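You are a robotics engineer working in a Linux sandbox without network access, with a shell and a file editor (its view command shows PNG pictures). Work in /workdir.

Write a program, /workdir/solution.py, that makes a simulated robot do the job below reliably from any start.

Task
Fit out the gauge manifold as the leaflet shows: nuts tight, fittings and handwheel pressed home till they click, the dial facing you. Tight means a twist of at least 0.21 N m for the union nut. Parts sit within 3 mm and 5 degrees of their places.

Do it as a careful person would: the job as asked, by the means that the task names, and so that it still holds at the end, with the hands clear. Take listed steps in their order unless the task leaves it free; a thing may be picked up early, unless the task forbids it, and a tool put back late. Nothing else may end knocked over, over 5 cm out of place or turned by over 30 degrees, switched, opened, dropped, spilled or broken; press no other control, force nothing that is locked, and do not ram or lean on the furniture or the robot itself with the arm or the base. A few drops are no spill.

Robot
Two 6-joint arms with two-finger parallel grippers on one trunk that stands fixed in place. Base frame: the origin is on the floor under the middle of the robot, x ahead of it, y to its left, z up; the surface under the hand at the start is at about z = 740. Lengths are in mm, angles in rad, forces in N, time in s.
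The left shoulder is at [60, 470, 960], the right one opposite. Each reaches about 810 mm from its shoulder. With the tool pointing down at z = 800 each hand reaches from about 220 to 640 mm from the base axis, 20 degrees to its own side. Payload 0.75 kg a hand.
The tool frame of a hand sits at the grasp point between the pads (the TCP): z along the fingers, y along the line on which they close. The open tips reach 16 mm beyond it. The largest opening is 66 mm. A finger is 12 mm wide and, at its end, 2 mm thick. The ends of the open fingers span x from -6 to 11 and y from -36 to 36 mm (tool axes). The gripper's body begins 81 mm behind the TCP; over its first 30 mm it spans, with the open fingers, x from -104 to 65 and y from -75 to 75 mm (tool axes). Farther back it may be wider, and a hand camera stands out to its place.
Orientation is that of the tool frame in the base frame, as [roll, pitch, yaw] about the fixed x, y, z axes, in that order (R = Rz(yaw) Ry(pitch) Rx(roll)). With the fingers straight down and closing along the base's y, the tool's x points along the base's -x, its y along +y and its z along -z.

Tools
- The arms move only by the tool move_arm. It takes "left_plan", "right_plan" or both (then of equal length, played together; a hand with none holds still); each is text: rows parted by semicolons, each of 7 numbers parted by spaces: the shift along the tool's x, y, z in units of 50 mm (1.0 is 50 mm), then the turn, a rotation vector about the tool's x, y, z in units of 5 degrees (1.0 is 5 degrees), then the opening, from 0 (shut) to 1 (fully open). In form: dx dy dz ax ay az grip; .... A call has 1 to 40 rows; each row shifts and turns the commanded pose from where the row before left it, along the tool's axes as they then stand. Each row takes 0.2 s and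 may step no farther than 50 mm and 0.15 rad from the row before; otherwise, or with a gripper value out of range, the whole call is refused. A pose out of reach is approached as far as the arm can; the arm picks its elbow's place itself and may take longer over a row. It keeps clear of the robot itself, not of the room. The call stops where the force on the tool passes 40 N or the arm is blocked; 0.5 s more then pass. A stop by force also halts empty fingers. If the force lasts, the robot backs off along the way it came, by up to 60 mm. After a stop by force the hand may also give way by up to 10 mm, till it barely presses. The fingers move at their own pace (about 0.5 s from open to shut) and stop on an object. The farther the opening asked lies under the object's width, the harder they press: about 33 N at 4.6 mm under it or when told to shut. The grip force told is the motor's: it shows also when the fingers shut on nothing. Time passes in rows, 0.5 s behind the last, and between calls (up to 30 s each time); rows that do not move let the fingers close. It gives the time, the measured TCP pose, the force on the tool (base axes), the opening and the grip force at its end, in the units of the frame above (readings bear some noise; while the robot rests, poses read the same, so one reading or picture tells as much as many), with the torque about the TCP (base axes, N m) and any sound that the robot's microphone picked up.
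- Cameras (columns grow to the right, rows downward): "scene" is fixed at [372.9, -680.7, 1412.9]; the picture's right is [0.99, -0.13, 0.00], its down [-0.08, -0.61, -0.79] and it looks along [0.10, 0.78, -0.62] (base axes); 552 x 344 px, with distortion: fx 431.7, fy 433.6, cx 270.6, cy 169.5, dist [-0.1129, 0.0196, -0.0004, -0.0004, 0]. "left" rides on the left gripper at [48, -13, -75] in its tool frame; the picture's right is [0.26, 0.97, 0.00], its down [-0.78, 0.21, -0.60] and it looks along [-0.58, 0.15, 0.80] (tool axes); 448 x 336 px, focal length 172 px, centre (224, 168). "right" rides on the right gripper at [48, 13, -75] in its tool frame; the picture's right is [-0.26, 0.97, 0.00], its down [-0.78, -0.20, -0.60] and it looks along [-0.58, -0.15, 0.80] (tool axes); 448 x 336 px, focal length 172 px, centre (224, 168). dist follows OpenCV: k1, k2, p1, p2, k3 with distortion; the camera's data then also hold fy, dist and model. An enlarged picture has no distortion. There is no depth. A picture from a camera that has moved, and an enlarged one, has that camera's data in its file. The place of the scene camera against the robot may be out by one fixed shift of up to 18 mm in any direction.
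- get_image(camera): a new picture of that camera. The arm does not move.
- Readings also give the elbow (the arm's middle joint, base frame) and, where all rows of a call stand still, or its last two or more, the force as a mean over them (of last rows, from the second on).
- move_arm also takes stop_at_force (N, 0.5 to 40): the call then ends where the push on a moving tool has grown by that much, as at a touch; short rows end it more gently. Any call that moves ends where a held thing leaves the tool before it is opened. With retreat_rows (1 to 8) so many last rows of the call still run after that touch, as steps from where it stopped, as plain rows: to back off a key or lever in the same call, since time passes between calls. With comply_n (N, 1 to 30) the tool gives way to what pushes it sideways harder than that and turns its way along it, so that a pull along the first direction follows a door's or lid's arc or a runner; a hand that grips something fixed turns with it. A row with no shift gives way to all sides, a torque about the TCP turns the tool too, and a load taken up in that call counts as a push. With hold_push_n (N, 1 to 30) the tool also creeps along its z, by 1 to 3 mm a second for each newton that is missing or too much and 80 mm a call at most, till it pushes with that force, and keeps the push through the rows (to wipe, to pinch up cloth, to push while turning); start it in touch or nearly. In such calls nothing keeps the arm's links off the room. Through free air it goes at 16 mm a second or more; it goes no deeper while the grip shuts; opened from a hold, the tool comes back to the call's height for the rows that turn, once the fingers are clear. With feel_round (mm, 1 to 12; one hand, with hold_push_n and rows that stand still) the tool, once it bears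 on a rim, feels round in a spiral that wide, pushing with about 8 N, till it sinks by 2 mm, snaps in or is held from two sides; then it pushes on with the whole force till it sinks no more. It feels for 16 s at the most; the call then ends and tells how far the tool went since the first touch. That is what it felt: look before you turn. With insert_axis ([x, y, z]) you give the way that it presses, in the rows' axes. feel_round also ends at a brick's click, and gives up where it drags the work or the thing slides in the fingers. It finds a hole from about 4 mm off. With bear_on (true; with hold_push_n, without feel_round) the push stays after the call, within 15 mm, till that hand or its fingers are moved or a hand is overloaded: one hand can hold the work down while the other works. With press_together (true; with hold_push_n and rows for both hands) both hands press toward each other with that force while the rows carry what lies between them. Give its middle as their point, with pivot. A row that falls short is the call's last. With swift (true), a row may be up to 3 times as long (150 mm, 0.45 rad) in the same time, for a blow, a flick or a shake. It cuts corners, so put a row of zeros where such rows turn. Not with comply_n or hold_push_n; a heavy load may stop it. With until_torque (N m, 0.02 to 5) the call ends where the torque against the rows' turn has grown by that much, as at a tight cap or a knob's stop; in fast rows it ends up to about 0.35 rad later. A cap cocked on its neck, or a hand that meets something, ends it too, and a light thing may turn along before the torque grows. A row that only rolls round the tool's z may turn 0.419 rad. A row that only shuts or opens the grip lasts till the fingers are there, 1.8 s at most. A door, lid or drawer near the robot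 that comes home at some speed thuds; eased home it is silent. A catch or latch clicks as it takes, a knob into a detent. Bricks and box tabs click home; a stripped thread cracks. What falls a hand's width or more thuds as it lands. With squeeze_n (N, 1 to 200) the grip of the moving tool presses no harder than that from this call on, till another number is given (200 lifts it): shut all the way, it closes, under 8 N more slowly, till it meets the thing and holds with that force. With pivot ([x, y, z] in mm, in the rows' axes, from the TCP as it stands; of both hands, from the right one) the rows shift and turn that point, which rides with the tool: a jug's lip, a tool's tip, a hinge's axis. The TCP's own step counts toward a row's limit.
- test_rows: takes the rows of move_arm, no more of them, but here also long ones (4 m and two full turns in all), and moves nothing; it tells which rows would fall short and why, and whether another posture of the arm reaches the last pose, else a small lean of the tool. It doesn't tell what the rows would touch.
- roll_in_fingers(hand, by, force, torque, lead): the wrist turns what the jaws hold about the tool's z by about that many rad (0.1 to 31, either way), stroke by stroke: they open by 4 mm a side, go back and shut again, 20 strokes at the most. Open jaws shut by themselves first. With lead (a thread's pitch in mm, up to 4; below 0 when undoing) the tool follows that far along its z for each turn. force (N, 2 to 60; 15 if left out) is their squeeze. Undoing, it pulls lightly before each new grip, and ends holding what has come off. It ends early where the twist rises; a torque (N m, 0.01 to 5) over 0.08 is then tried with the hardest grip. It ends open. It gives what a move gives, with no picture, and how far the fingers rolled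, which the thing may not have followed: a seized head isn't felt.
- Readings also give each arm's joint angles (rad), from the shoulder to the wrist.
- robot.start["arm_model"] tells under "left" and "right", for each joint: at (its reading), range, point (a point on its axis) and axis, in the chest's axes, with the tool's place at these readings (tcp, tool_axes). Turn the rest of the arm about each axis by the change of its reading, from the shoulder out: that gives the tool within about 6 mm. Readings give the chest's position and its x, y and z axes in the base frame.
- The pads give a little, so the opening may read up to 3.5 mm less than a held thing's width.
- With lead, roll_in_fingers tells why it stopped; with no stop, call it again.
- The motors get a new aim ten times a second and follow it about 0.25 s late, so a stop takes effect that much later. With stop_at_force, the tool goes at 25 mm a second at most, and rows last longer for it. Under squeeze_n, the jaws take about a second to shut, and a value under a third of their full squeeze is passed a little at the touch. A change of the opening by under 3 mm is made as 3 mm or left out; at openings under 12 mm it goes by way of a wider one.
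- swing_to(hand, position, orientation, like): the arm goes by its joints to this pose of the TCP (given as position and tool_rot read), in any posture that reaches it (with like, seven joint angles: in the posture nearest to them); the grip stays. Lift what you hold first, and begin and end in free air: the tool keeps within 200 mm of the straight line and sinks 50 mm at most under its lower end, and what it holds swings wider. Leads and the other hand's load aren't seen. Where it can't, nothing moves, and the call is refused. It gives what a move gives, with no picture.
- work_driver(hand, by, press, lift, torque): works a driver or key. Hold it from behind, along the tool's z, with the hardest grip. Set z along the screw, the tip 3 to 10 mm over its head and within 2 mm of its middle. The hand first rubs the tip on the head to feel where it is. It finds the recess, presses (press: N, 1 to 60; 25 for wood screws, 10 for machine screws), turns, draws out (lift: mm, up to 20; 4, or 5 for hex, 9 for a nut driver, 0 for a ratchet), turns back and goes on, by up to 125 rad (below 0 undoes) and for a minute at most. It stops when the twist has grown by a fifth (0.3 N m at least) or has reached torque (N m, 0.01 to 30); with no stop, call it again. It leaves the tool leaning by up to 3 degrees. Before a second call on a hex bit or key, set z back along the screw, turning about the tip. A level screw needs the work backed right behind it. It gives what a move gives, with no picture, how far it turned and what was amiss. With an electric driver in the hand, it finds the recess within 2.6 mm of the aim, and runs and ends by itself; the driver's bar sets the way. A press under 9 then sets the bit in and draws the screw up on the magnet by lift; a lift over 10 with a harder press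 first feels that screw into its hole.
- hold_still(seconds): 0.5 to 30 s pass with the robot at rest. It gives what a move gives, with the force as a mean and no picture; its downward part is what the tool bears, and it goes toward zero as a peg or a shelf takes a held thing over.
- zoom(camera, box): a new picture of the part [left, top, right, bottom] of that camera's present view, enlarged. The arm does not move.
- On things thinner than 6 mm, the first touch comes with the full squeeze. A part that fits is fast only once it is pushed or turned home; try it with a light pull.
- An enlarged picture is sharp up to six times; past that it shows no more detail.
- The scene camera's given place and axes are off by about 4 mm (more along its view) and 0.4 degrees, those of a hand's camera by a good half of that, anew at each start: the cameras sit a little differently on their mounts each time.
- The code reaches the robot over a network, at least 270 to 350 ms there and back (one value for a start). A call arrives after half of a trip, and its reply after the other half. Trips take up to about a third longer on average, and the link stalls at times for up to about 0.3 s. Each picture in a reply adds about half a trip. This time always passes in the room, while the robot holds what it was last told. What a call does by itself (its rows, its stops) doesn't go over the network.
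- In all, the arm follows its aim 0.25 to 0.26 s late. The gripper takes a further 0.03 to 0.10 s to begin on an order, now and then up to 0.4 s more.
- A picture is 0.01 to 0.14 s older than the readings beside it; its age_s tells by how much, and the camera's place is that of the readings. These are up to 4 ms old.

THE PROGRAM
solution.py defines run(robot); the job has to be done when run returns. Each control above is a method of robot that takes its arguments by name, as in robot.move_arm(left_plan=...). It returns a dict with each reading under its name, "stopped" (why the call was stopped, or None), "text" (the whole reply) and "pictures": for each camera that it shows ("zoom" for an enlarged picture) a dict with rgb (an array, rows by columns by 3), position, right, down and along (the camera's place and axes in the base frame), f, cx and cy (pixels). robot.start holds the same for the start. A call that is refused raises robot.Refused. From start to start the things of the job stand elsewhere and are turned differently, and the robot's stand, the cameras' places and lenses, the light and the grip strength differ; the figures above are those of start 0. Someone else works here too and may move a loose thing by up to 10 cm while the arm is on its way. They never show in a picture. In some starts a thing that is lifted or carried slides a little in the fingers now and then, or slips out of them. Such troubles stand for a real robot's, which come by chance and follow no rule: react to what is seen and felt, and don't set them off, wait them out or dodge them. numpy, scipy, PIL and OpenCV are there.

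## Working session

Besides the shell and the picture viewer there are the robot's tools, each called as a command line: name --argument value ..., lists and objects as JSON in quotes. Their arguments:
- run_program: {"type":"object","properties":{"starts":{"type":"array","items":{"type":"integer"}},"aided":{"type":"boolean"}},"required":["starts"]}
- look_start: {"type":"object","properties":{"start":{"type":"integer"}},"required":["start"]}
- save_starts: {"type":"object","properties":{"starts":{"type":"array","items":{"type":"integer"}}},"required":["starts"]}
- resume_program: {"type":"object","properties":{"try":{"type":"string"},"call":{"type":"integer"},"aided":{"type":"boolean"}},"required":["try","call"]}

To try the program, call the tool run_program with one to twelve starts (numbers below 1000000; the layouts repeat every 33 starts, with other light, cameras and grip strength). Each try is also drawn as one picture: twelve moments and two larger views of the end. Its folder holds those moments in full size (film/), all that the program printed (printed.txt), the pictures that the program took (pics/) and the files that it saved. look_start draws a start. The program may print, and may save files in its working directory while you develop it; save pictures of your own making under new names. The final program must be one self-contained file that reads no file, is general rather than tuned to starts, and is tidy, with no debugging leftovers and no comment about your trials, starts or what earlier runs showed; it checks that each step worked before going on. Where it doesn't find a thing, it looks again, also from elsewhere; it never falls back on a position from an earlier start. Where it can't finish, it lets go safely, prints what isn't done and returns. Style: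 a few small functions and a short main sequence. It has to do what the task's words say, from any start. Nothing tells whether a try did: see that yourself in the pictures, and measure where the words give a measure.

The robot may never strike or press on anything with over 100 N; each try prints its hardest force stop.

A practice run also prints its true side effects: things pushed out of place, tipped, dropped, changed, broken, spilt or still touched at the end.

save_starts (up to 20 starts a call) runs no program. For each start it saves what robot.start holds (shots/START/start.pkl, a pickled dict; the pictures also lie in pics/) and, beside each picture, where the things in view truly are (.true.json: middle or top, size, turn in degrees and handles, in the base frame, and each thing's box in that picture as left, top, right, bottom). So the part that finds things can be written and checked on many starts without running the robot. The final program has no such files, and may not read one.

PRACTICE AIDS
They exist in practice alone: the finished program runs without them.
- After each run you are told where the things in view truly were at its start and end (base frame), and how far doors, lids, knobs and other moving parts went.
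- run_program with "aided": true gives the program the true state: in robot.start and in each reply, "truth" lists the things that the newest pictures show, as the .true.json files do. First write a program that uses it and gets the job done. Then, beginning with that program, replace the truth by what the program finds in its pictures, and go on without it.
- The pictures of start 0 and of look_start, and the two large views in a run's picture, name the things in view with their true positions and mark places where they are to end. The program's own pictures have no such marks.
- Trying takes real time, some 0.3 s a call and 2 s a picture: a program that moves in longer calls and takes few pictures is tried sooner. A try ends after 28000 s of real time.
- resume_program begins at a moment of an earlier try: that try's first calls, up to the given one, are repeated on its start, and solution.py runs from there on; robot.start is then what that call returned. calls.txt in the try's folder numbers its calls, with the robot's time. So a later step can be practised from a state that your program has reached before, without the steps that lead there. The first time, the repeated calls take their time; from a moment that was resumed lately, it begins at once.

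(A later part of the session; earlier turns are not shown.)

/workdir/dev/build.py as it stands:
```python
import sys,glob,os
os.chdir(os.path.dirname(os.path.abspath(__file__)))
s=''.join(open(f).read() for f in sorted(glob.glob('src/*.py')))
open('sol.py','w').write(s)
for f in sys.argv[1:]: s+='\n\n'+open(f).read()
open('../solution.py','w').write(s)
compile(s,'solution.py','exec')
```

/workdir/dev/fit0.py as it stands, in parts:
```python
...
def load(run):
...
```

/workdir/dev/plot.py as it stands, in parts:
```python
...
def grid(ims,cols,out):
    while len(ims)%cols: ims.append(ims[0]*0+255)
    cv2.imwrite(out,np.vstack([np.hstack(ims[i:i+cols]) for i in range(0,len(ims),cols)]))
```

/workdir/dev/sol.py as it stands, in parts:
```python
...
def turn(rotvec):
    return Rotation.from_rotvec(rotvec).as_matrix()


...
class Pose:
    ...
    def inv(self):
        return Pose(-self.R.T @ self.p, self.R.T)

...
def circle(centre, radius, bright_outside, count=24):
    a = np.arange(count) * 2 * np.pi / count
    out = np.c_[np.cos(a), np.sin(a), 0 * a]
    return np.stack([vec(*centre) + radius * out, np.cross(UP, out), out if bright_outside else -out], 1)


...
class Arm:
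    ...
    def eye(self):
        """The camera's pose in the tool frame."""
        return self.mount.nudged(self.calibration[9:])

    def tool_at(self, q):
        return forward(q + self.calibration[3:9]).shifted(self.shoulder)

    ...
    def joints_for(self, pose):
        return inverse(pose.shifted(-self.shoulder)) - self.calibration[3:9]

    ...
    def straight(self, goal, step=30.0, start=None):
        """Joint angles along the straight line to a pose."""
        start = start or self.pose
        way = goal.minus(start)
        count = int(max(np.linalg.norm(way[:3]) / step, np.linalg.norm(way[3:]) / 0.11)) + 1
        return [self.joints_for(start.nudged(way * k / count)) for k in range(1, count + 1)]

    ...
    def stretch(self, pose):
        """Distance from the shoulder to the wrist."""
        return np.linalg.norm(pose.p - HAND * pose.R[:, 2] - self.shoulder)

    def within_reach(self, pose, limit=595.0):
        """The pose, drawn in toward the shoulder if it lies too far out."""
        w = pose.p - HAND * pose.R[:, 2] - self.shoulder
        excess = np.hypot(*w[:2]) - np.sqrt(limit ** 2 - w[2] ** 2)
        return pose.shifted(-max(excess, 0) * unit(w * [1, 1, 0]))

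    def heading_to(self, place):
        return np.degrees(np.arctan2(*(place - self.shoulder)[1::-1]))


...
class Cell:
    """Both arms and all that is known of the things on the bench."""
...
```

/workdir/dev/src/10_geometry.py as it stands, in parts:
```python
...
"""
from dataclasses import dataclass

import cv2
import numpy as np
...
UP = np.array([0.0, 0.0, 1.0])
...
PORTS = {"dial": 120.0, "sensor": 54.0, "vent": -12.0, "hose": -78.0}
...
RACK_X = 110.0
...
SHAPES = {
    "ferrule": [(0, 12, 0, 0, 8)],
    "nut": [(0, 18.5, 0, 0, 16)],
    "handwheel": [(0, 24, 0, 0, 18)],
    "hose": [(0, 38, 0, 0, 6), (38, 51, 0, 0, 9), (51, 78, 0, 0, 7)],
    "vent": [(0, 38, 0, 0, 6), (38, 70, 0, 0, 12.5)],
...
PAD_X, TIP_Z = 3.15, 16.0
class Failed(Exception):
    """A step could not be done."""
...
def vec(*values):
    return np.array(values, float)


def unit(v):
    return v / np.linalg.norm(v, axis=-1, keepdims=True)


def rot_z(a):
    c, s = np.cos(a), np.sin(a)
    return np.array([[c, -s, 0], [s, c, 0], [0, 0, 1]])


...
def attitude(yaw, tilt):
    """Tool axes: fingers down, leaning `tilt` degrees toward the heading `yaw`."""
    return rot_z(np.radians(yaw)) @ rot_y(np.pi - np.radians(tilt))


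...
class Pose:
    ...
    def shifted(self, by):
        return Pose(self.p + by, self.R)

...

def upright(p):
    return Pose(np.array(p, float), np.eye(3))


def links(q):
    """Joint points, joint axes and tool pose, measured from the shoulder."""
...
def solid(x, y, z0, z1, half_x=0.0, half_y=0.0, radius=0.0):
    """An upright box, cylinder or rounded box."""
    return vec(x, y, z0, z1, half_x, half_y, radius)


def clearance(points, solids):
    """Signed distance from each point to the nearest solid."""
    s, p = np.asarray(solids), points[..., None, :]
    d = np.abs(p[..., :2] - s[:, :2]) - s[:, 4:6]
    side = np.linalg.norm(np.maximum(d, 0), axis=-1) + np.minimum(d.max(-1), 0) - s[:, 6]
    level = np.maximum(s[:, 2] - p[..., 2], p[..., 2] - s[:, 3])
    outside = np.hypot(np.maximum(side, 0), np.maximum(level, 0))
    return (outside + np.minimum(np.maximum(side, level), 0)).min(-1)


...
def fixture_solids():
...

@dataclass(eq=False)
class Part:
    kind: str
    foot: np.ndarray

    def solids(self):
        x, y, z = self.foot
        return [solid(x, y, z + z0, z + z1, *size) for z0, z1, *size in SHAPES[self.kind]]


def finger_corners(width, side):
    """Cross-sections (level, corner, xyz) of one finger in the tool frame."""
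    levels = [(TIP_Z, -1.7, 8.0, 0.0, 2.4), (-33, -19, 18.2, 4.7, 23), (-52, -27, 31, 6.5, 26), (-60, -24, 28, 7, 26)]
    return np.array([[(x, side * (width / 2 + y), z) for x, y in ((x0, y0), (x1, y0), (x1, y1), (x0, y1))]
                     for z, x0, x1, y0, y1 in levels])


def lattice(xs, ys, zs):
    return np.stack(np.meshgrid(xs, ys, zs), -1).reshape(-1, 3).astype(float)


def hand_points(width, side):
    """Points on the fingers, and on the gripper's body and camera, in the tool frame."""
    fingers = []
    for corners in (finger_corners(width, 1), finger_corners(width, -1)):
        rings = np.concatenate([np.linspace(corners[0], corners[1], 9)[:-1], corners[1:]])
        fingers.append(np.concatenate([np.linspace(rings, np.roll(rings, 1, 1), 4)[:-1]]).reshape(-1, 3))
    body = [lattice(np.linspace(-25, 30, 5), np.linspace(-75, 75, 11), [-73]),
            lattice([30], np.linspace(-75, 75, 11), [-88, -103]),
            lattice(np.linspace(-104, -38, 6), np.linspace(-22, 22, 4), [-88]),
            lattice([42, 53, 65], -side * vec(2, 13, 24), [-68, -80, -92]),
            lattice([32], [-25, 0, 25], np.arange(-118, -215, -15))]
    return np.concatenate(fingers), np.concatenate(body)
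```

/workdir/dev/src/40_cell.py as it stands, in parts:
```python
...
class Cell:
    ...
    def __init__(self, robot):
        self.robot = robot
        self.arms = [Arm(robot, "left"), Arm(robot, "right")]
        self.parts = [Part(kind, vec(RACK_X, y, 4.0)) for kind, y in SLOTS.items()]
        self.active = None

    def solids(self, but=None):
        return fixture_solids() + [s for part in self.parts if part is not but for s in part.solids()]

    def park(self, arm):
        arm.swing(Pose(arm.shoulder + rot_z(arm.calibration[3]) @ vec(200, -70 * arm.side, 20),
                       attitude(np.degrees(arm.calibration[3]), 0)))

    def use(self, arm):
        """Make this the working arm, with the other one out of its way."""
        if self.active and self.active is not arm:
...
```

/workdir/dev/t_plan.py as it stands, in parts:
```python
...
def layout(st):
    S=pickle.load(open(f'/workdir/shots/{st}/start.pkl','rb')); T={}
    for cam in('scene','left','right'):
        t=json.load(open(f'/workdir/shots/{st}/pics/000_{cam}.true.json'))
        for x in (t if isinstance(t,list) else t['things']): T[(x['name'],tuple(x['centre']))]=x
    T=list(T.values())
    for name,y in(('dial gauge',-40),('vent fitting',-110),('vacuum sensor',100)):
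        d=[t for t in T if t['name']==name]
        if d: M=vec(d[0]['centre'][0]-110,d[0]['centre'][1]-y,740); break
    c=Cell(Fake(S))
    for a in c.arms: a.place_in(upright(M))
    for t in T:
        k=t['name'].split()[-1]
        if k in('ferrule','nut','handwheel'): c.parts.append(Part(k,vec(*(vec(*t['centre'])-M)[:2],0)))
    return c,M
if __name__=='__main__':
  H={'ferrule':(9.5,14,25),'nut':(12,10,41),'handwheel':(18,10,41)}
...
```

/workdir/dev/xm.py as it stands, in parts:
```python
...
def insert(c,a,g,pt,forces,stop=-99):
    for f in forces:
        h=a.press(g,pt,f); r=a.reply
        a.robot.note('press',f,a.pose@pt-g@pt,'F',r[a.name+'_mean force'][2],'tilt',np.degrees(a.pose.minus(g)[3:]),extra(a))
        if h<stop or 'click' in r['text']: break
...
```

View /tmp/a.png

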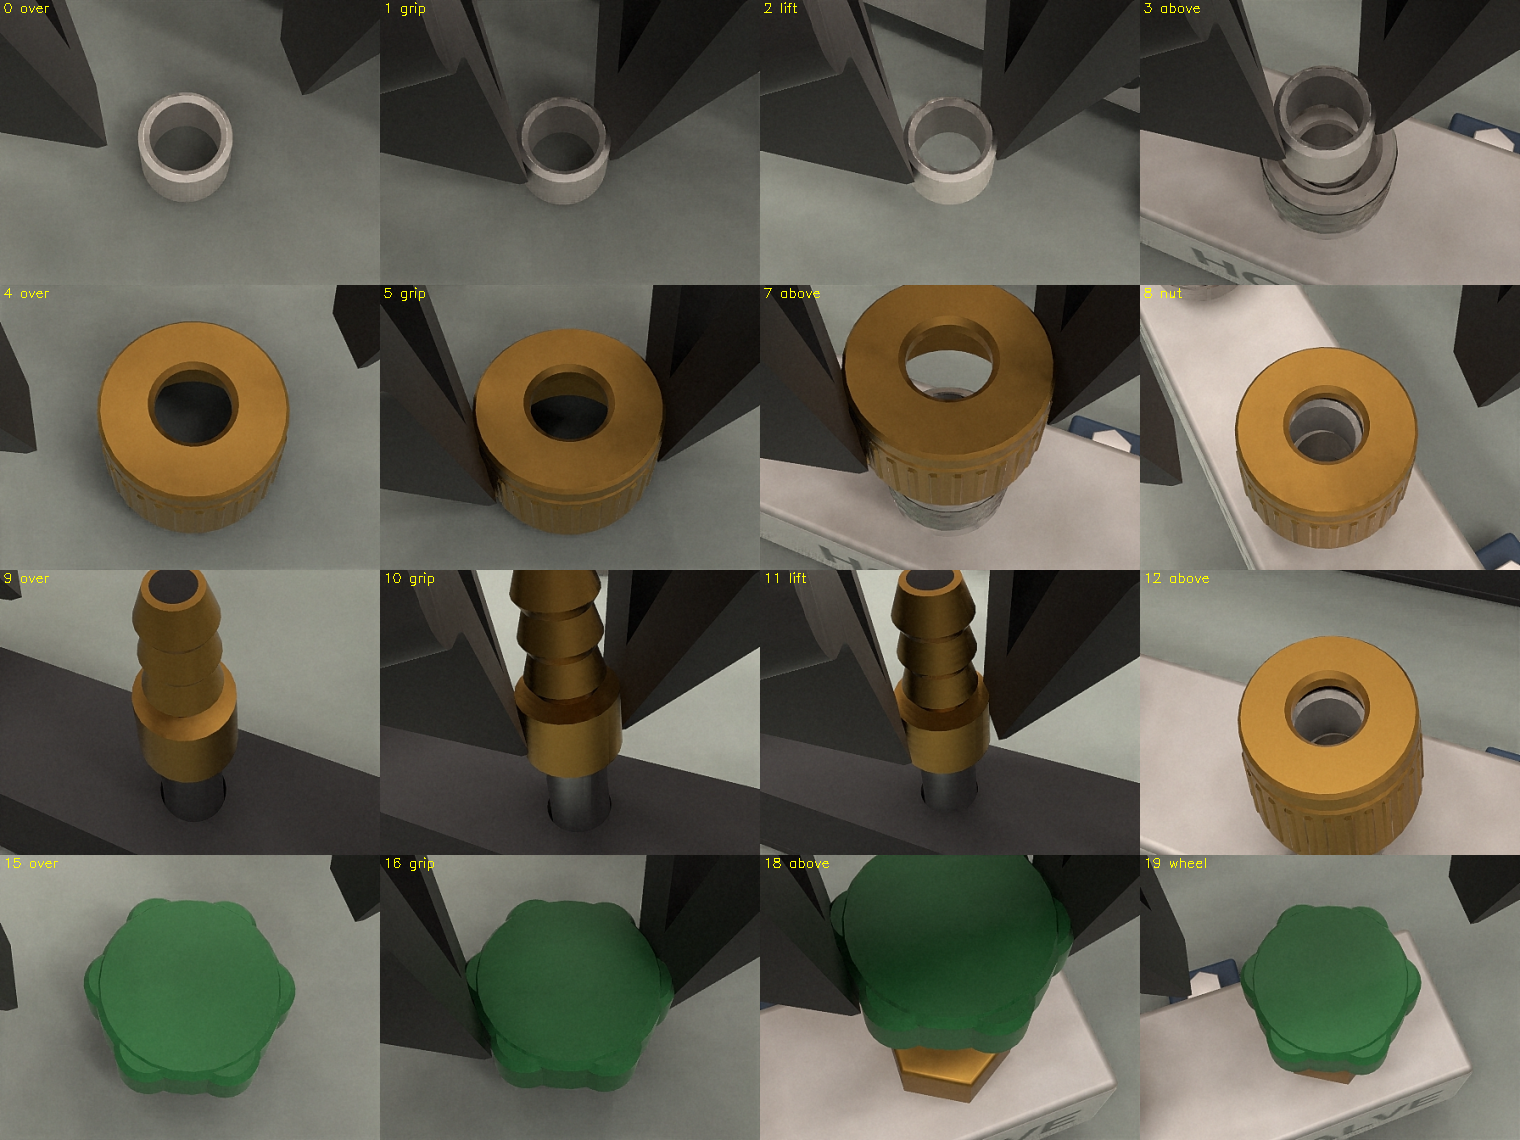

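```bash
cd /workdir/dev; python3 - <<'E'
import re
s=open('src/10_geometry.py').read()
a=s.index('@dataclass(eq=False)\nclass Part'); 
s=s[:a]+'''@dataclass(eq=False)
class Part:
    """A part, with its frame at the middle of its foot and z along its axis."""
    kind: str
    pose: Pose
    fitted: bool = False

    @property
    def foot(self):
        return self.pose.p

    @property
    def standing(self):
        return self.pose.R[2, 2] > 0.95

    def solids(self):
        x, y, z = self.foot
        if self.standing:
            return [solid(x, y, z + z0, z + z1, *size) for z0, z1, *size in SHAPES[self.kind]]
        return [solid(x, y, 0, z, radius=1.5) for x, y, z in self.pose @ hull_points(self.kind) if z > 4]


def ring(z, radius, count):
    a = np.arange(count) * 2 * np.pi / count
    return np.c_[radius * np.cos(a), radius * np.sin(a), np.full(count, z)]


@cache
def hull_points(kind):
    return np.concatenate([ring(z, radius, 10) if radius else lattice([-half_x, half_x], [-half_y, 0, half_y], [z])
                           for z0, z1, half_x, half_y, radius in SHAPES[kind] for z in np.linspace(z0, z1, 3)])


def finger_corners(width, side):
    """Cross-sections (level, corner, xyz) of one finger in the tool frame."""
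    levels = [(TIP_Z, -1.7, 8.0, 0.0, 2.4), (-32, -20, 18.5, 4.7, 23), (-48, -29, 30, 6, 26), (-72, -20, 21, 6, 27)]
    return np.array([[(x, side * (width / 2 + y), z) for x, y in ((x0, y0), (x1, y0), (x1, y1), (x0, y1))]
                     for z, x0, x1, y0, y1 in levels])


def lattice(xs, ys, zs):
    return np.stack(np.meshgrid(xs, ys, zs), -1).reshape(-1, 3).astype(float)


@cache
def hand_points(width, side):
    """Points on the fingers, and on the gripper's body and camera, in the tool frame."""
    fingers = []
    for corners in (finger_corners(width, 1), finger_corners(width, -1)):
        rings = np.concatenate([np.linspace(a, b, count)[:-1] for a, b, count in zip(corners, corners[1:], (10, 4, 4))])
        fingers.append(np.linspace(rings, np.roll(rings, 1, 1), 4)[:-1].reshape(-1, 3))
    across, camera = np.linspace(-75, 75, 13), -side * vec(2, 13, 24)
    body = [lattice([-18, 0, 18], across, [-75]), lattice([-26, 26], across, [-97]),
            lattice(np.linspace(-102, -38, 6), np.linspace(-24, 24, 5), [-94]),
            lattice([55], camera, [-71]), lattice([43, 67], camera, [-83]),
            lattice([25], [-25, 0, 25], np.arange(-112, -215, -12))]
    return np.concatenate(fingers), np.concatenate(body)
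'''
s=s.replace('from dataclasses import dataclass\n','from dataclasses import dataclass\nfrom functools import cache\n')
s=s.replace('''def upright(p):
    return Pose(np.array(p, float), np.eye(3))
''','''def upright(p, yaw=0.0):
    return Pose(np.array(p, float), rot_z(yaw))
''')
open('src/10_geometry.py','w').write(s)
s=open('src/40_cell.py').read()
s=s.replace('Part(kind, vec(RACK_X, y, 4.0))','Part(kind, upright([RACK_X, y, 4.0]))')
s=s.replace('''        return fixture_solids() + [s for part in self.parts if part is not but for s in part.solids()]
''','''        return fixture_solids() + [s for part in self.parts if part is not but for s in part.solids()]

    def obstacles(self, but=None):
        """All solids, with the bench and the leaning leaflet behind the farthest part."""
        edge = max([232] + [part.foot[0] + 14 for part in self.parts])
        leaflet = [solid(edge + 100 + 0.45 * z, -60, z, 280, 100, 400) for z in range(0, 280, 25)]
        return np.array(self.solids(but) + leaflet + [solid(0, 0, -100, 0, 1000, 1000)])
''')
open('src/40_cell.py','w').write(s)
E
cat > src/45_plan.py <<'E'


# ---------------------------------------------------------------- planning

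# Width of each part where it is gripped, and heights of the fingertips over its foot, the best first.
GRIPS = {"ferrule": (16, [6.5]), "nut": (32, [4, 8, 11]), "handwheel": (32, [8, 12, 16]), "hose": (18, [39, 43]),
         "vent": (25, [54, 60]), "sensor": (30, [50, 62, 74]), "dial": (49, [71.5])}
FINGER_GAP = 4.5


def opening_for(kind):
    return GRIPS[kind][0] + 2 * FINGER_GAP


def side_hold(tilt, height, ahead=0.0):
    """The tool's pose in the frame of a round part, with the pads along the part's axis."""
    R, lean = attitude(0, tilt), np.sin(np.radians(tilt))
    return Pose(vec(ahead + 3.4 * lean, 0, height + 4.85 * lean) - R @ vec(PAD_X, 0, TIP_Z), R)


def rim_hold(yaw, tilt, height):
    """The tool's pose in the dial's frame, with the pads on the rim of its case."""
    x, y, z = attitude(yaw, tilt).T
    across = unit(np.cross(z, [1, 0, 0]))
    across *= np.sign(across @ y)
    R = np.column_stack([np.cross(across, z), across, z])
    return Pose(UP * height - R @ vec(PAD_X, 0, 7), R)


@cache
def holds(kind):
    """All ways to hold a kind of part, as cost and tool pose in its frame, the cheapest first."""
    heights = GRIPS[kind][1]
    if kind == "dial":
        ways = [(tilt + 0.03 * abs(yaw), rim_hold(yaw, tilt, heights[0]))
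                for tilt in range(0, 70, 4) for yaw in range(-80, 81, 10)]
    else:
        ways = [(tilt + 6 * rank + 3 * abs(ahead), side_hold(tilt, height, ahead))
                for tilt in range(0, 70, 4) for rank, height in enumerate(heights) for ahead in (0, -3, 3)]
    return sorted(ways, key=lambda way: way[0])


def strain(arm, pose):
    """A cost for the wrist's posture; infinite out of reach and near the wrist's limits."""
    if arm.stretch(pose) > 599:
        return np.inf
    q = arm.joints_for(pose)
    if not (0.25 < q[4] < 2.1 and abs(q[3]) < 1.5 and abs(q[5]) < 2.8):
        return np.inf
    return 2 * abs(q[3]) + 2 * abs(q[5]) + max(0, arm.stretch(pose) - 590) / 3


def room_for(arm, pose, width, solids):
    """Clearance of the fingers, or of the rest of the arm beyond a margin if that is less."""
    fingers, body = hand_points(round(width), arm.side)
    joints = links(arm.joints_for(pose) + arm.calibration[3:9])[0] + arm.shoulder
    forearm = clearance(np.linspace(joints[2], joints[3], 12), solids).min() - 35
    near = solids[clearance(pose @ vec(0, 0, -25), solids[:, None]) < 85]
    return min(clearance(pose @ fingers, near).min() if len(near) else np.inf,
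               clearance(pose @ body, solids).min() - 3, forearm - 3)


def best_spin(arm, kind, frame, hold, solids, lift, limit):
    """The cheapest tool pose for this hold on a part in this frame, if it costs less than the limit."""
    spins = [0.0] if kind == "dial" else np.radians(np.arange(0, 360, 10))
    poses = [frame @ upright([0, 0, 0], spin) @ hold for spin in spins]
    costs = [max(strain(arm, pose), strain(arm, pose.shifted(UP * lift))) for pose in poses]
    best = limit, None
    for k in np.argsort(costs):
        if costs[k] >= best[0]:
            break
        room = room_for(arm, poses[k], opening_for(kind), solids)
        cost = costs[k] + 2 * max(0, 3.5 - room) ** 2
        if room > -0.5 and cost < best[0]:
            best = cost, poses[k]
    return best


@dataclass
class Carry:
    cost: float
    arm: Arm = None
    pick: Pose = None
    place: Pose = None


def plan_carry(cell, part, seat, limit=200.0):
    """The cheapest way for one arm to take a part and put it on a seat."""
    solids, best = cell.obstacles(part), Carry(limit)
    lift = 40 if part.kind in PORTS else 20
    for base, hold in holds(part.kind):
        for arm in cell.arms:
            if base >= best.cost:
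                return best
            first, pick = best_spin(arm, part.kind, part.pose, hold, solids, lift, best.cost - base)
            if pick:
                second, place = best_spin(arm, part.kind, seat, hold, solids, lift, best.cost - base - first)
                if place:
                    best = Carry(base + first + second, arm, pick, place)
    return best


def plan_strokes(cell, nut):
    """The arm, its hold on the nut and the range of turns of that hold that screw the nut best."""
    solids, best = cell.obstacles(nut), (-np.inf, None)
    for arm in cell.arms:
        spins = np.radians(arm.heading_to(nut.foot) + np.arange(-85, 86, 5))
        for tilt in range(0, 48, 4):
            hold, run = side_hold(tilt, 4, -PAD_X * np.cos(np.radians(tilt)) ** 8), []
            for spin in spins:
                pose = upright(nut.foot, spin) @ hold
                free = strain(arm, pose) < 30 and room_for(arm, pose, opening_for("nut"), solids) > 2
                run = run + [spin] if free else []
                merit = min(5 * len(run), 175) - 2.5 * tilt
                if len(run) > 6 and merit > best[0]:
                    best = merit, (arm, hold, run[-1], run[0])
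    if not best[1]:
        raise Failed("no arm can turn the nut")
    return best[1]


def path_room(arm, path, solids):
    """The least clearance along a path of joint angles."""
    room = np.inf
    for q in path:
        pose = arm.tool_at(q)
        room = min(room, room_for(arm, pose, max(arm.width, arm.opening), solids))
        if arm.held:
            room = min(room, clearance(pose @ arm.grasp @ hull_points(arm.held.kind), solids).min())
    return room


def by_joints(start, end):
    count = int(np.abs((end - start) / [0.05, 0.05, 0.08, 0.1, 0.1, 0.12]).max()) + 1
    return list(np.linspace(start, end, count + 1)[1:])


def route(arm, goal, solids):
    """Joint angles that lead up, across and down to the goal, as low as leaves good room."""
    start, best = arm.pose, (-np.inf, None)
    for height in (0, 100, 130, 160, 190, 220, 250):
        over = [arm.within_reach(pose.shifted(UP * max(height - pose.p[2], rise)), 600)
                for pose, rise in ((start, 0), (goal, 12))]
        across = by_joints(arm.joints_for(over[0]), arm.joints_for(over[1]))
        up, down = arm.straight(over[0], 25), arm.straight(goal, 10, over[1])
        room = min(path_room(arm, across, solids) - 10, path_room(arm, up + down, solids) + 4)
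        if room > best[0]:
            best = room, up + across + down
        if room > 6:
            break
    return best
E
python3 build.py; python3 - <<'E'
s=open('/workdir/dev/t_plan.py').read()
s=s[:s.index("if __name__")].replace("Part(k,vec(*(vec(*t['centre'])-M)[:2],0))","Part(k,upright([*(vec(*t['centre'])-M)[:2],0]))")
s+='''def desc(c,p,k):
    if not k.arm: return 'NONE'
    S=c.obstacles(p); w=opening_for(p.kind)
    return '%s c%.0f t%.0f r%.1f/%.1f'%(k.arm.name[0],k.cost,np.degrees(np.arccos(-k.pick.R[2,2])),room_for(k.arm,k.pick,w,S),room_for(k.arm,k.place,w,S))
if __name__=='__main__':
  for st in map(int,sys.argv[1:]):
    c,M=layout(st); out=[]; t0=time.time()
    for p in c.parts[4:]:
        k=plan_carry(c,p,upright([330-M[0],-M[1],60]))
        if k.cost>35: out.append(f'{p.kind}{p.foot[:2]} '+desc(c,p,k))
    print(st,M[:2],len(c.parts)-4,' | '.join(out),'%.0fs'%(time.time()-t0))
'''
open('/workdir/dev/t_plan.py','w').write(s)
E
(python3 t_plan.py 0 1 2 3 4 5 6 7 8 9 > /tmp/p1 &  python3 t_plan.py 10 11 12 13 14 15 16 17 18 19 > /tmp/p2; wait); cat /tmp/p1 /tmp/p2
```

```text
Traceback (most recent call last):
  File "/workdir/dev/t_plan.py", line 30, in <module>
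    k=plan_carry(c,p,upright([330-M[0],-M[1],60]))
  File "/workdir/dev/sol.py", line 893, in plan_carry
    first, pick = best_spin(arm, part.kind, part.pose, hold, solids, lift, best.cost - base)
                  ~~~~~~~~~^^^^^^^^^^^^^^^^^^^^^^^^^^^^^^^^^^^^^^^^^^^^^^^^^^^^^^^^^^^^^^^^^
  File "/workdir/dev/sol.py", line 870, in best_spin
    room = room_for(arm, poses[k], opening_for(kind), solids)
  File "/workdir/dev/sol.py", line 856, in room_for
    near = solids[clearance(pose @ vec(0, 0, -25), solids[:, None]) < 85]
                  ~~~~~~~~~^^^^^^^^^^^^^^^^^^^^^^^^^^^^^^^^^^^^^^^^
  File "/workdir/dev/sol.py", line 156, in clearance
    d = np.abs(p[..., :2] - s[:, :2]) - s[:, 4:6]
               ~~~~~~~~~~~^~~~~~~~~~
ValueError: operands could not be broadcast together with shapes (1,2) (48,1,7) 
Traceback (most recent call last):
  File "/workdir/dev/t_plan.py", line 30, in <module>
    k=plan_carry(c,p,upright([330-M[0],-M[1],60]))
  File "/workdir/dev/sol.py", line 893, in plan_carry
    first, pick = best_spin(arm, part.kind, part.pose, hold, solids, lift, best.cost - base)
                  ~~~~~~~~~^^^^^^^^^^^^^^^^^^^^^^^^^^^^^^^^^^^^^^^^^^^^^^^^^^^^^^^^^^^^^^^^^
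  File "/workdir/dev/sol.py", line 870, in best_spin
    room = room_for(arm, poses[k], opening_for(kind), solids)
  File "/workdir/dev/sol.py", line 856, in room_for
    near = solids[clearance(pose @ vec(0, 0, -25), solids[:, None]) < 85]
                  ~~~~~~~~~^^^^^^^^^^^^^^^^^^^^^^^^^^^^^^^^^^^^^^^^
  File "/workdir/dev/sol.py", line 156, in clearance
    d = np.abs(p[..., :2] - s[:, :2]) - s[:, 4:6]
               ~~~~~~~~~~~^~~~~~~~~~
ValueError: operands could not be broadcast together with shapes (1,2) (47,1,7) 
```

```bash
cd /workdir/dev; python3 - <<'E'
s=open('src/10_geometry.py').read()
s=s.replace('''def clearance(points, solids):
    """Signed distance from each point to the nearest solid."""''','''def distances(points, solids):
    """Signed distance from each point to each solid."""''')
s=s.replace('''    return (outside + np.minimum(np.maximum(side, level), 0)).min(-1)
''','''    return outside + np.minimum(np.maximum(side, level), 0)


def clearance(points, solids, enough=30.0):
    """The least distance between points and solids, as far as it is less than enough."""
    middle = points.mean(0)
    near = distances(middle, solids) < np.linalg.norm(points - middle, axis=1).max() + enough
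    return distances(points, np.asarray(solids)[near]).min(initial=enough)
''')
open('src/10_geometry.py','w').write(s)
s=open('src/45_plan.py').read()
a=s.index('    forearm = clearance'); b=s.index('def best_spin')
s=s[:a]+'''    forearm = distances(np.linspace(joints[2], joints[3], 12), solids).min() - 35
    return min(clearance(pose @ fingers, solids), clearance(pose @ body, solids) - 3, forearm - 3)


'''+s[b:]
s=s.replace("hull_points(arm.held.kind), solids).min())","hull_points(arm.held.kind), solids))")
open('src/45_plan.py','w').write(s)
E
python3 build.py
(python3 t_plan.py 0 1 2 3 4 5 6 7 8 9 > /tmp/p1 &  python3 t_plan.py 10 11 12 13 14 15 16 17 18 19 > /tmp/p2; wait); cat /tmp/p1 /tmp/p2
```

```text
0 [460.   0.] 9 nut[ 37. -20.] r c36 t16 r1.8/27.0 1s
1 [410. 150.] 8 ferrule[224. -36.] NONE 0s
2 [460. -50.] 9 nut[208. -50.] NONE 1s
3 [460. 100.] 9 ferrule[224.  76.] l c71 t44 r1.5/27.0 0s
4 [460.  50.] 8 nut[175.  64.] NONE 1s
5 [460.   0.] 9  0s
6 [ 460. -100.] 9 nut[189. -86.] NONE 1s
7 [460. 100.] 9  0s
8 [510.  50.] 9  0s
9 [460.   0.] 9 nut[182.  44.] NONE 1s
10 [460.   0.] 8  0s
11 [460.  50.] 9 nut[ 42. -57.] r c62 t20 r-0.1/27.0 2s
12 [510.   0.] 9  0s
13 [460.   0.] 9  0s
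14 [460.   0.] 9  0s
15 [460. -50.] 9  0s
16 [460. 100.] 9 nut[179.  42.] NONE 1s
17 [460. -50.] 9  0s
18 [ 460. -100.] 9  0s
19 [410. 100.] 8 nut[170. -80.] NONE 1s
```

```bash
cd /workdir/dev; cat > t_hard.py <<'E'
from t_plan import *
cases=[(1,(224,-36)),(2,(208,-50)),(3,(224,76)),(4,(175,64)),(6,(189,-86)),(9,(182,44)),(11,(42,-57)),(16,(179,42)),(19,(170,-80))]
for st,xy in cases[int(sys.argv[1])::2]:
    c,M=layout(st); p=min(c.parts,key=lambda p:np.hypot(*(p.foot[:2]-xy))); S=c.obstacles(p); w=opening_for(p.kind); H=SHAPES[p.kind][0][1]
    res={}
    for a in c.arms:
      h0=a.heading_to(p.foot)
      for tilt in range(8,66,2):
        for dh in range(-48,49,4):
          R0=attitude(h0+dh,tilt)
          if a.stretch(Pose(p.foot+UP*10-R0@vec(3,0,16),R0))>604: continue
          for roll in list(range(-90,91,10)):
            R=R0@rot_z(np.radians(roll)); pt=abs(np.degrees(np.arcsin(R[2,1])))
            tips=np.concatenate([finger_corners(w,s)[0] for s in(-1,1)])@R.T
            low=(R@vec(PAD_X,0,TIP_Z))[2]-tips[:,2].min()
            z=max(H-9,low+2.5)
            g=Pose(p.foot+UP*z+R0[:,2]*[1,1,0]*0-R@vec(PAD_X,0,TIP_Z),R)
            if a.stretch(g)>602: continue
            r=room_for(a,g,w,S[:-1]); k=int(np.ceil(pt/8-1e-6))*8
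            if r>res.get(k,(-99,))[0]: res[k]=(r,a.name[0],tilt,dh,roll)
    print(st,p.kind,p.foot[:2],' | '.join('%d: %.0f %s t%d h%d r%d'%(k,*v) for k,v in sorted(res.items()) if k<=48),flush=True)
E
(python3 t_hard.py 0 > /tmp/p1 &  python3 t_hard.py 1 > /tmp/p2; wait); cat /tmp/p1 /tmp/p2
```

```text
1 ferrule [224. -36.] 0: -4 l t40 h36 r0 | 8: -2 l t40 h32 r-10 | 16: -1 l t40 h28 r-20 | 24: -2 l t36 h32 r-40 | 32: -0 l t36 h20 r-60 | 40: 2 l t40 h8 r-80 | 48: 2 l t42 h0 r-90
3 ferrule [224.  76.] 0: -0 l t42 h20 r0 | 8: 1 l t42 h36 r10 | 16: 3 l t42 h36 r20 | 24: 2 l t44 h44 r30 | 32: 0 l t44 h44 r40 | 40: 1 l t40 h36 r80 | 48: 4 l t52 h-8 r-70
6 nut [189. -86.] 0: -2 r t54 h36 r0 | 8: -2 r t38 h20 r10 | 16: 1 r t24 h-48 r40 | 24: 8 r t24 h32 r-90 | 32: 10 r t28 h32 r-90 | 40: 12 r t38 h40 r-80 | 48: 10 r t44 h40 r-90
11 nut [ 42. -57.] 0: -1 r t16 h-44 r0 | 8: 7 r t12 h-4 r40 | 16: 10 r t14 h36 r80 | 24: 11 r t18 h48 r90 | 32: 10 l t32 h-48 r-80 | 40: 11 l t38 h-48 r-80 | 48: 8 l t44 h-44 r-70
19 nut [170. -80.] 0: -3 r t46 h16 r0 | 8: -1 r t36 h0 r10 | 16: -2 r t38 h0 r20 | 24: 2 r t38 h8 r40 | 32: 4 r t42 h8 r50 | 40: 5 r t44 h12 r60 | 48: 9 r t44 h36 r-90
2 nut [208. -50.] 0: -2 r t64 h24 r0 | 8: -5 r t50 h-12 r-10 | 16: -0 r t62 h24 r-10 | 24: -1 r t58 h24 r-20 | 32: -2 r t54 h12 r40 | 40: 3 r t40 h24 r-90 | 48: 3 r t46 h28 r-80
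4 nut [175.  64.] 0: -0 l t24 h24 r0 | 8: -1 l t24 h20 r-10 | 16: -2 l t26 h32 r30 | 24: -3 l t34 h28 r40 | 32: 5 l t32 h-44 r90 | 40: 7 l t38 h-44 r90 | 48: 8 l t42 h-44 r90
9 nut [182.  44.] 0: -6 l t58 h4 r0 | 8: -6 l t52 h-8 r-10 | 16: -4 l t60 h0 r-10 | 24: -3 r t60 h-8 r20 | 32: -4 r t64 h4 r30 | 40: -5 l t46 h32 r50 | 48: -1 l t58 h-40 r60
16 nut [179.  42.] 0: -2 l t26 h8 r0 | 8: -1 l t28 h4 r-10 | 16: -0 l t18 h4 r60 | 24: 1 l t24 h-40 r90 | 32: -0 l t26 h-40 r90 | 40: -2 l t40 h-48 r90 | 48: -1 l t52 h-48 r70
```

```bash
cd /workdir/dev; cat e6.py; python3 - <<'E'
import pickle
L=pickle.load(open('/workdir/runs/019_start6/log.pkl','rb'))
for l in L: print(l['tag'],{k:(type(v).__name__) for k,v in l.items()}, l['pic']['rgb'].shape, l['pic']['f'])
E
```

```text
def run(robot):
    robot,c,M=setup(robot); L,R=c.arms; c.calibrate(L); c.calibrate(R)
    first=True
    for tag,yaw,w in(('side',-40,24),('back',50,24),('back',50,66),('back',50,0),('front',-130,24),('front',-130,42),('side2',-205,24),('diag',-85,24)):
        g=Pose(vec(-100,220,150),attitude(yaw,0)); L.opening=w
        L.swing(g); L.grip(w)
        t=L.pose@vec(0,0,-60)
        if first: v=c.view_of(R,t,60,44,330,-0.15); print(R.stretch(v),np.degrees(R.joints_for(v))); R.swing(v); first=False
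        p=R.picture(t,105)
        keep(tag+str(w),pic=plain(p),tool=(L.pose.p,L.pose.R),w=L.width)
    dump()
side24 {'tag': 'str', 'pic': 'dict', 'tool': 'tuple', 'w': 'float'} (336, 448, 3) 522.9
back24 {'tag': 'str', 'pic': 'dict', 'tool': 'tuple', 'w': 'float'} (336, 448, 3) 522.9
back66 {'tag': 'str', 'pic': 'dict', 'tool': 'tuple', 'w': 'float'} (336, 448, 3) 522.9
back0 {'tag': 'str', 'pic': 'dict', 'tool': 'tuple', 'w': 'float'} (336, 448, 3) 524.0
front24 {'tag': 'str', 'pic': 'dict', 'tool': 'tuple', 'w': 'float'} (336, 448, 3) 524.0
front42 {'tag': 'str', 'pic': 'dict', 'tool': 'tuple', 'w': 'float'} (336, 448, 3) 524.0
side224 {'tag': 'str', 'pic': 'dict', 'tool': 'tuple', 'w': 'float'} (336, 448, 3) 524.0
diag24 {'tag': 'str', 'pic': 'dict', 'tool': 'tuple', 'w': 'float'} (336, 448, 3) 522.9
```

```bash
cd /workdir/dev; cat > /tmp/ov.py <<'E'
import sys; sys.path.insert(0,'/workdir/dev')
from sol import *; import pickle; from plot import grid
L=pickle.load(open('/workdir/runs/019_start6/log.pkl','rb')); ims=[]
for i in (0,1,6,7):
    l=L[i]; p=l['pic']; cam=Pose(p['p'],p['R']); T=Pose(*l['tool']); s=1.7
    im=cv2.resize((255*(p['rgb']/255.)**0.55).astype(np.uint8)[...,::-1],None,fx=s,fy=s,interpolation=cv2.INTER_CUBIC)
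    def pr(x):
        q=cam.inv()@(T@x); return ((p['centre']+p['f']*q[...,:2]/q[...,2:]+0.5)*s).astype(np.int32)
    for z,col in((-75,(0,0,255)),(-81,(0,255,0))):
        cv2.polylines(im,[pr(np.array([(-18,-75,z),(18,-75,z),(18,75,z),(-18,75,z)],float))],True,col,1)
    f,b=hand_points(24,1)
    for x in pr(b[65:]): cv2.circle(im,tuple(x),1,(0,255,255),-1)
    ims.append(cv2.rotate(im,cv2.ROTATE_180))
grid(ims,2,'/tmp/a.png')
E
python3 /tmp/ov.py
```

```text
(no output)
```

View /tmp/a.png

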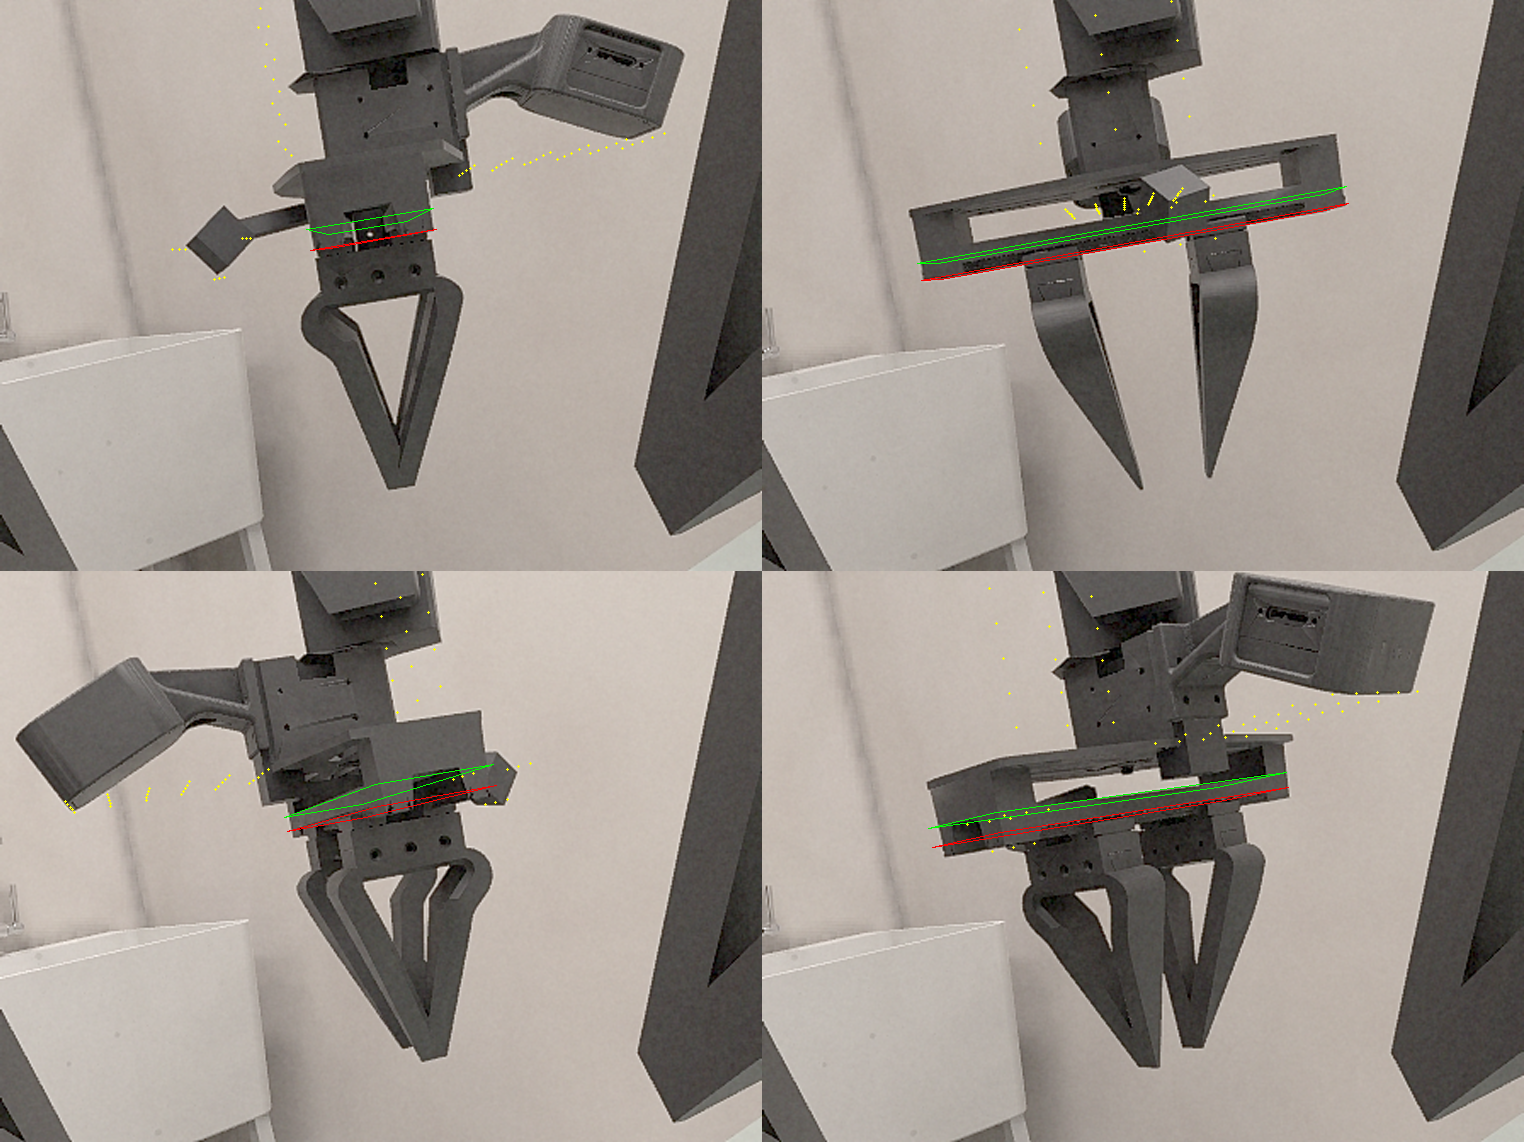

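```bash
cd /workdir/dev; cat > t_hard2.py <<'E'
from t_plan import *
from scipy.optimize import differential_evolution
cases=[(1,(224,-36)),(2,(208,-50)),(3,(224,76)),(4,(175,64)),(6,(189,-86)),(9,(182,44)),(11,(42,-57)),(16,(179,42)),(19,(170,-80))]
def opt(c,a,p,S,maxpad,tmax=62):
    w=opening_for(p.kind)-2; H=SHAPES[p.kind][0][1]; h0=a.heading_to(p.foot)
    def pose(x):
        dh,tilt,pad,ahead,z=x
        R=attitude(h0+dh,tilt); R=turn(rot_z(np.radians(h0+dh))@vec(np.radians(pad),0,0))@R
        return Pose(p.foot+UP*z+rot_z(np.radians(h0+dh))@vec(ahead+3.4*np.sin(np.radians(tilt)),0,4.85*np.sin(np.radians(tilt)))-R@vec(PAD_X,0,TIP_Z),R)
    def f(x):
        g=pose(x); return max(0,a.stretch(g)-602)-min(room_for(a,g,w,S),6)+0.01*x[1]+0.02*abs(x[2])
    r=differential_evolution(f,[(-60,60),(0,tmax),(-maxpad,maxpad+1e-6),(-3,3),(4,H-5)],popsize=10,maxiter=25,seed=0,polish=False,tol=0)
    g=pose(r.x); return room_for(a,g,w,S)-max(0,a.stretch(g)-602),r.x
for st,xy in cases[int(sys.argv[1])::2]:
    c,M=layout(st); p=min(c.parts,key=lambda p:np.hypot(*(p.foot[:2]-xy))); S=c.obstacles(p); print(st,p.kind,p.foot[:2],M[:2])
    for mp in(0,12):
        print('   pad',mp,[(a.name[0],'%.1f'%r,x) for a in c.arms for r,x in[opt(c,a,p,S,mp)] if r>-8],flush=True)
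    for F in c.parts[:4]:
        c2=Cell(c.robot); c2.arms=c.arms; c2.parts=[x for x in c.parts if x is not F]; S2=c2.obstacles(p)
        for a,b in(c.arms,c.arms[::-1]):
            r,x=opt(c,a,p,S2,0,52)
            if r>1.5:
                c3=Cell(c.robot); c3.parts=c.parts; c3.arms=[b]; k=plan_carry(c3,F,F.pose)
                print('   without',F.kind,a.name[0],'%.1f'%r,x,'other:',desc(c,F,k),flush=True)
E
(timeout 550 python3 t_hard2.py 0 > /tmp/p1 &  timeout 550 python3 t_hard2.py 1 > /tmp/p2; wait); cat /tmp/p1 /tmp/p2
```

```text
1 ferrule [224. -36.] [410. 150.]
   pad 0 [('l', '-0.9', array([37.5, 40.4,  0. , -1.4,  6.9]))]
   pad 12 [('l', '-0.4', array([ 41.4,  38.9, -10.3,  -2.6,   6.2]))]
   without dial l 6.1 [31.9 41.6  0.  -3.   7. ] other: r c64 t52 r4.4/4.4
3 ferrule [224.  76.] [460. 100.]
   pad 0 [('l', '1.9', array([20.9, 42.8,  0. ,  2.6,  5.8]))]
   pad 12 [('l', '4.2', array([26.2, 42.2, 11.9, -1. ,  7. ]))]
   without vent l 1.9 [20.8 42.8  0.   2.6  5.8] other: r c31 t28 r21.4/21.4
   without dial l 1.9 [20.8 42.8  0.   2.6  5.8] other: r c54 t44 r4.1/4.1
   without hose l 2.0 [20.9 43.   0.   3.   6.2] other: NONE
   without sensor l 6.1 [25.3 41.6  0.  -3.   6.8] other: NONE
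6 nut [189. -86.] [ 460. -100.]
   pad 0 [('r', '2.0', array([38.1, 58.6,  0. , -3. , 13. ]))]
   pad 12 [('r', '2.3', array([35.9, 61. ,  4.7, -2.6, 12.9]))]
   without vent r 6.3 [23.9 36.3  0.  -3.  13.4] other: NONE
   without dial r 6.1 [-25.7  30.4   0.   -3.   10.4] other: NONE
11 nut [ 42. -57.] [460.  50.]
   pad 0 [('l', '1.5', array([46.6, 22.1,  0. ,  3. , 13.5])), ('r', '4.1', array([-46.1,  17.2,   0. ,   2.6,  13.4]))]
   pad 12 [('l', '6.0', array([40.6, 13.4, -6.5,  2.8, 13.3])), ('r', '6.1', array([-42.6,  12.8,   3. ,   1.5,  13.1]))]
   without vent r 4.2 [-46.2  17.2   0.    2.4  13.5] other: l c62 t52 r2.9/2.9
   without dial r 4.3 [-45.5  17.    0.    2.9  13.5] other: l c37 t32 r8.7/8.7
   without hose r 4.3 [-45.5  17.    0.    2.9  13.5] other: l c18 t16 r3.1/3.1
   without sensor r 4.3 [-45.5  17.    0.    2.9  13.5] other: l c8 t8 r26.8/26.8
19 nut [170. -80.] [410. 100.]
   pad 0 [('l', '-2.1', array([14. , 30.2,  0. ,  2.9, 12.3])), ('r', '-0.4', array([-5. , 34.9,  0. , -2.5, 13.3]))]
   pad 12 [('l', '-1.8', array([16.1, 26.5, -2.6, -1.7, 12.1])), ('r', '3.1', array([-14. ,  31.3,  11.4,  -0.9,  13.3]))]
   without vent r 6.0 [20.1 35.2  0.  -2.4 10.9] other: l c27 t24 r3.0/3.0
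   without dial l 6.0 [-2.5 23.9  0.  -2.6  7.1] other: r c41 t36 r4.6/4.6
   without dial r 6.0 [-10.3  32.7   0.   -3.   13.4] other: l c16 t12 r20.9/20.9
2 nut [208. -50.] [460. -50.]
   pad 0 [('r', '-5.7', array([-10.5,  53.7,   0. ,   2.4,  11.6]))]
   pad 12 [('r', '-3.6', array([ -3.5,  46.9, -10.8,  -2.4,   4.2]))]
   without dial r 6.3 [-29.8  38.3   0.   -2.4  13.5] other: l c71 t56 r4.8/4.8
4 nut [175.  64.] [460.  50.]
   pad 0 [('l', '1.9', array([23.4, 26.6,  0. ,  2.9, 12.8]))]
   pad 12 [('l', '2.4', array([23.3, 26.5,  3. ,  3. , 13.2]))]
   without vent l 2.0 [22.9 26.7  0.   2.8 13. ] other: r c21 t20 r17.2/17.2
   without dial l 1.9 [23.2 26.7  0.   2.9 13.4] other: r c41 t36 r8.0/8.0
   without hose l 3.0 [17.4 27.   0.   1.3 13.5] other: NONE
   without sensor l 6.0 [-19.8  25.2   0.   -2.8   6.8] other: NONE
9 nut [182.  44.] [460.   0.]
   pad 0 [('l', '-4.6', array([11.1, 62. ,  0. ,  2.5,  9.7])), ('r', '-4.8', array([-9.4, 60.9,  0. , -1.1, 13.5]))]
   pad 12 [('l', '-3.4', array([ 10.6,  57.7, -11.6,   1.1,   4.4])), ('r', '-2.9', array([-15.5,  58.9,  11.9,  -2.9,   9.6]))]
   without sensor l 6.1 [-6.2 34.5  0.  -3.  11.6] other: r c68 t56 r4.7/4.7
16 nut [179.  42.] [460. 100.]
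   pad 0 [('l', '1.8', array([28.2, 26.4,  0. ,  0.8, 13.4]))]
   pad 12 [('l', '1.8', array([13. , 30. , -4.2,  1.8, 12.9]))]
   without dial l 3.0 [13.6 29.5  0.   3.  13.4] other: r c54 t44 r4.1/4.1
   without hose l 5.4 [ 3.2 31.   0.   2.4 13.3] other: NONE
   without sensor l 6.1 [-22.2  27.7   0.   -3.    8.3] other: NONE
```

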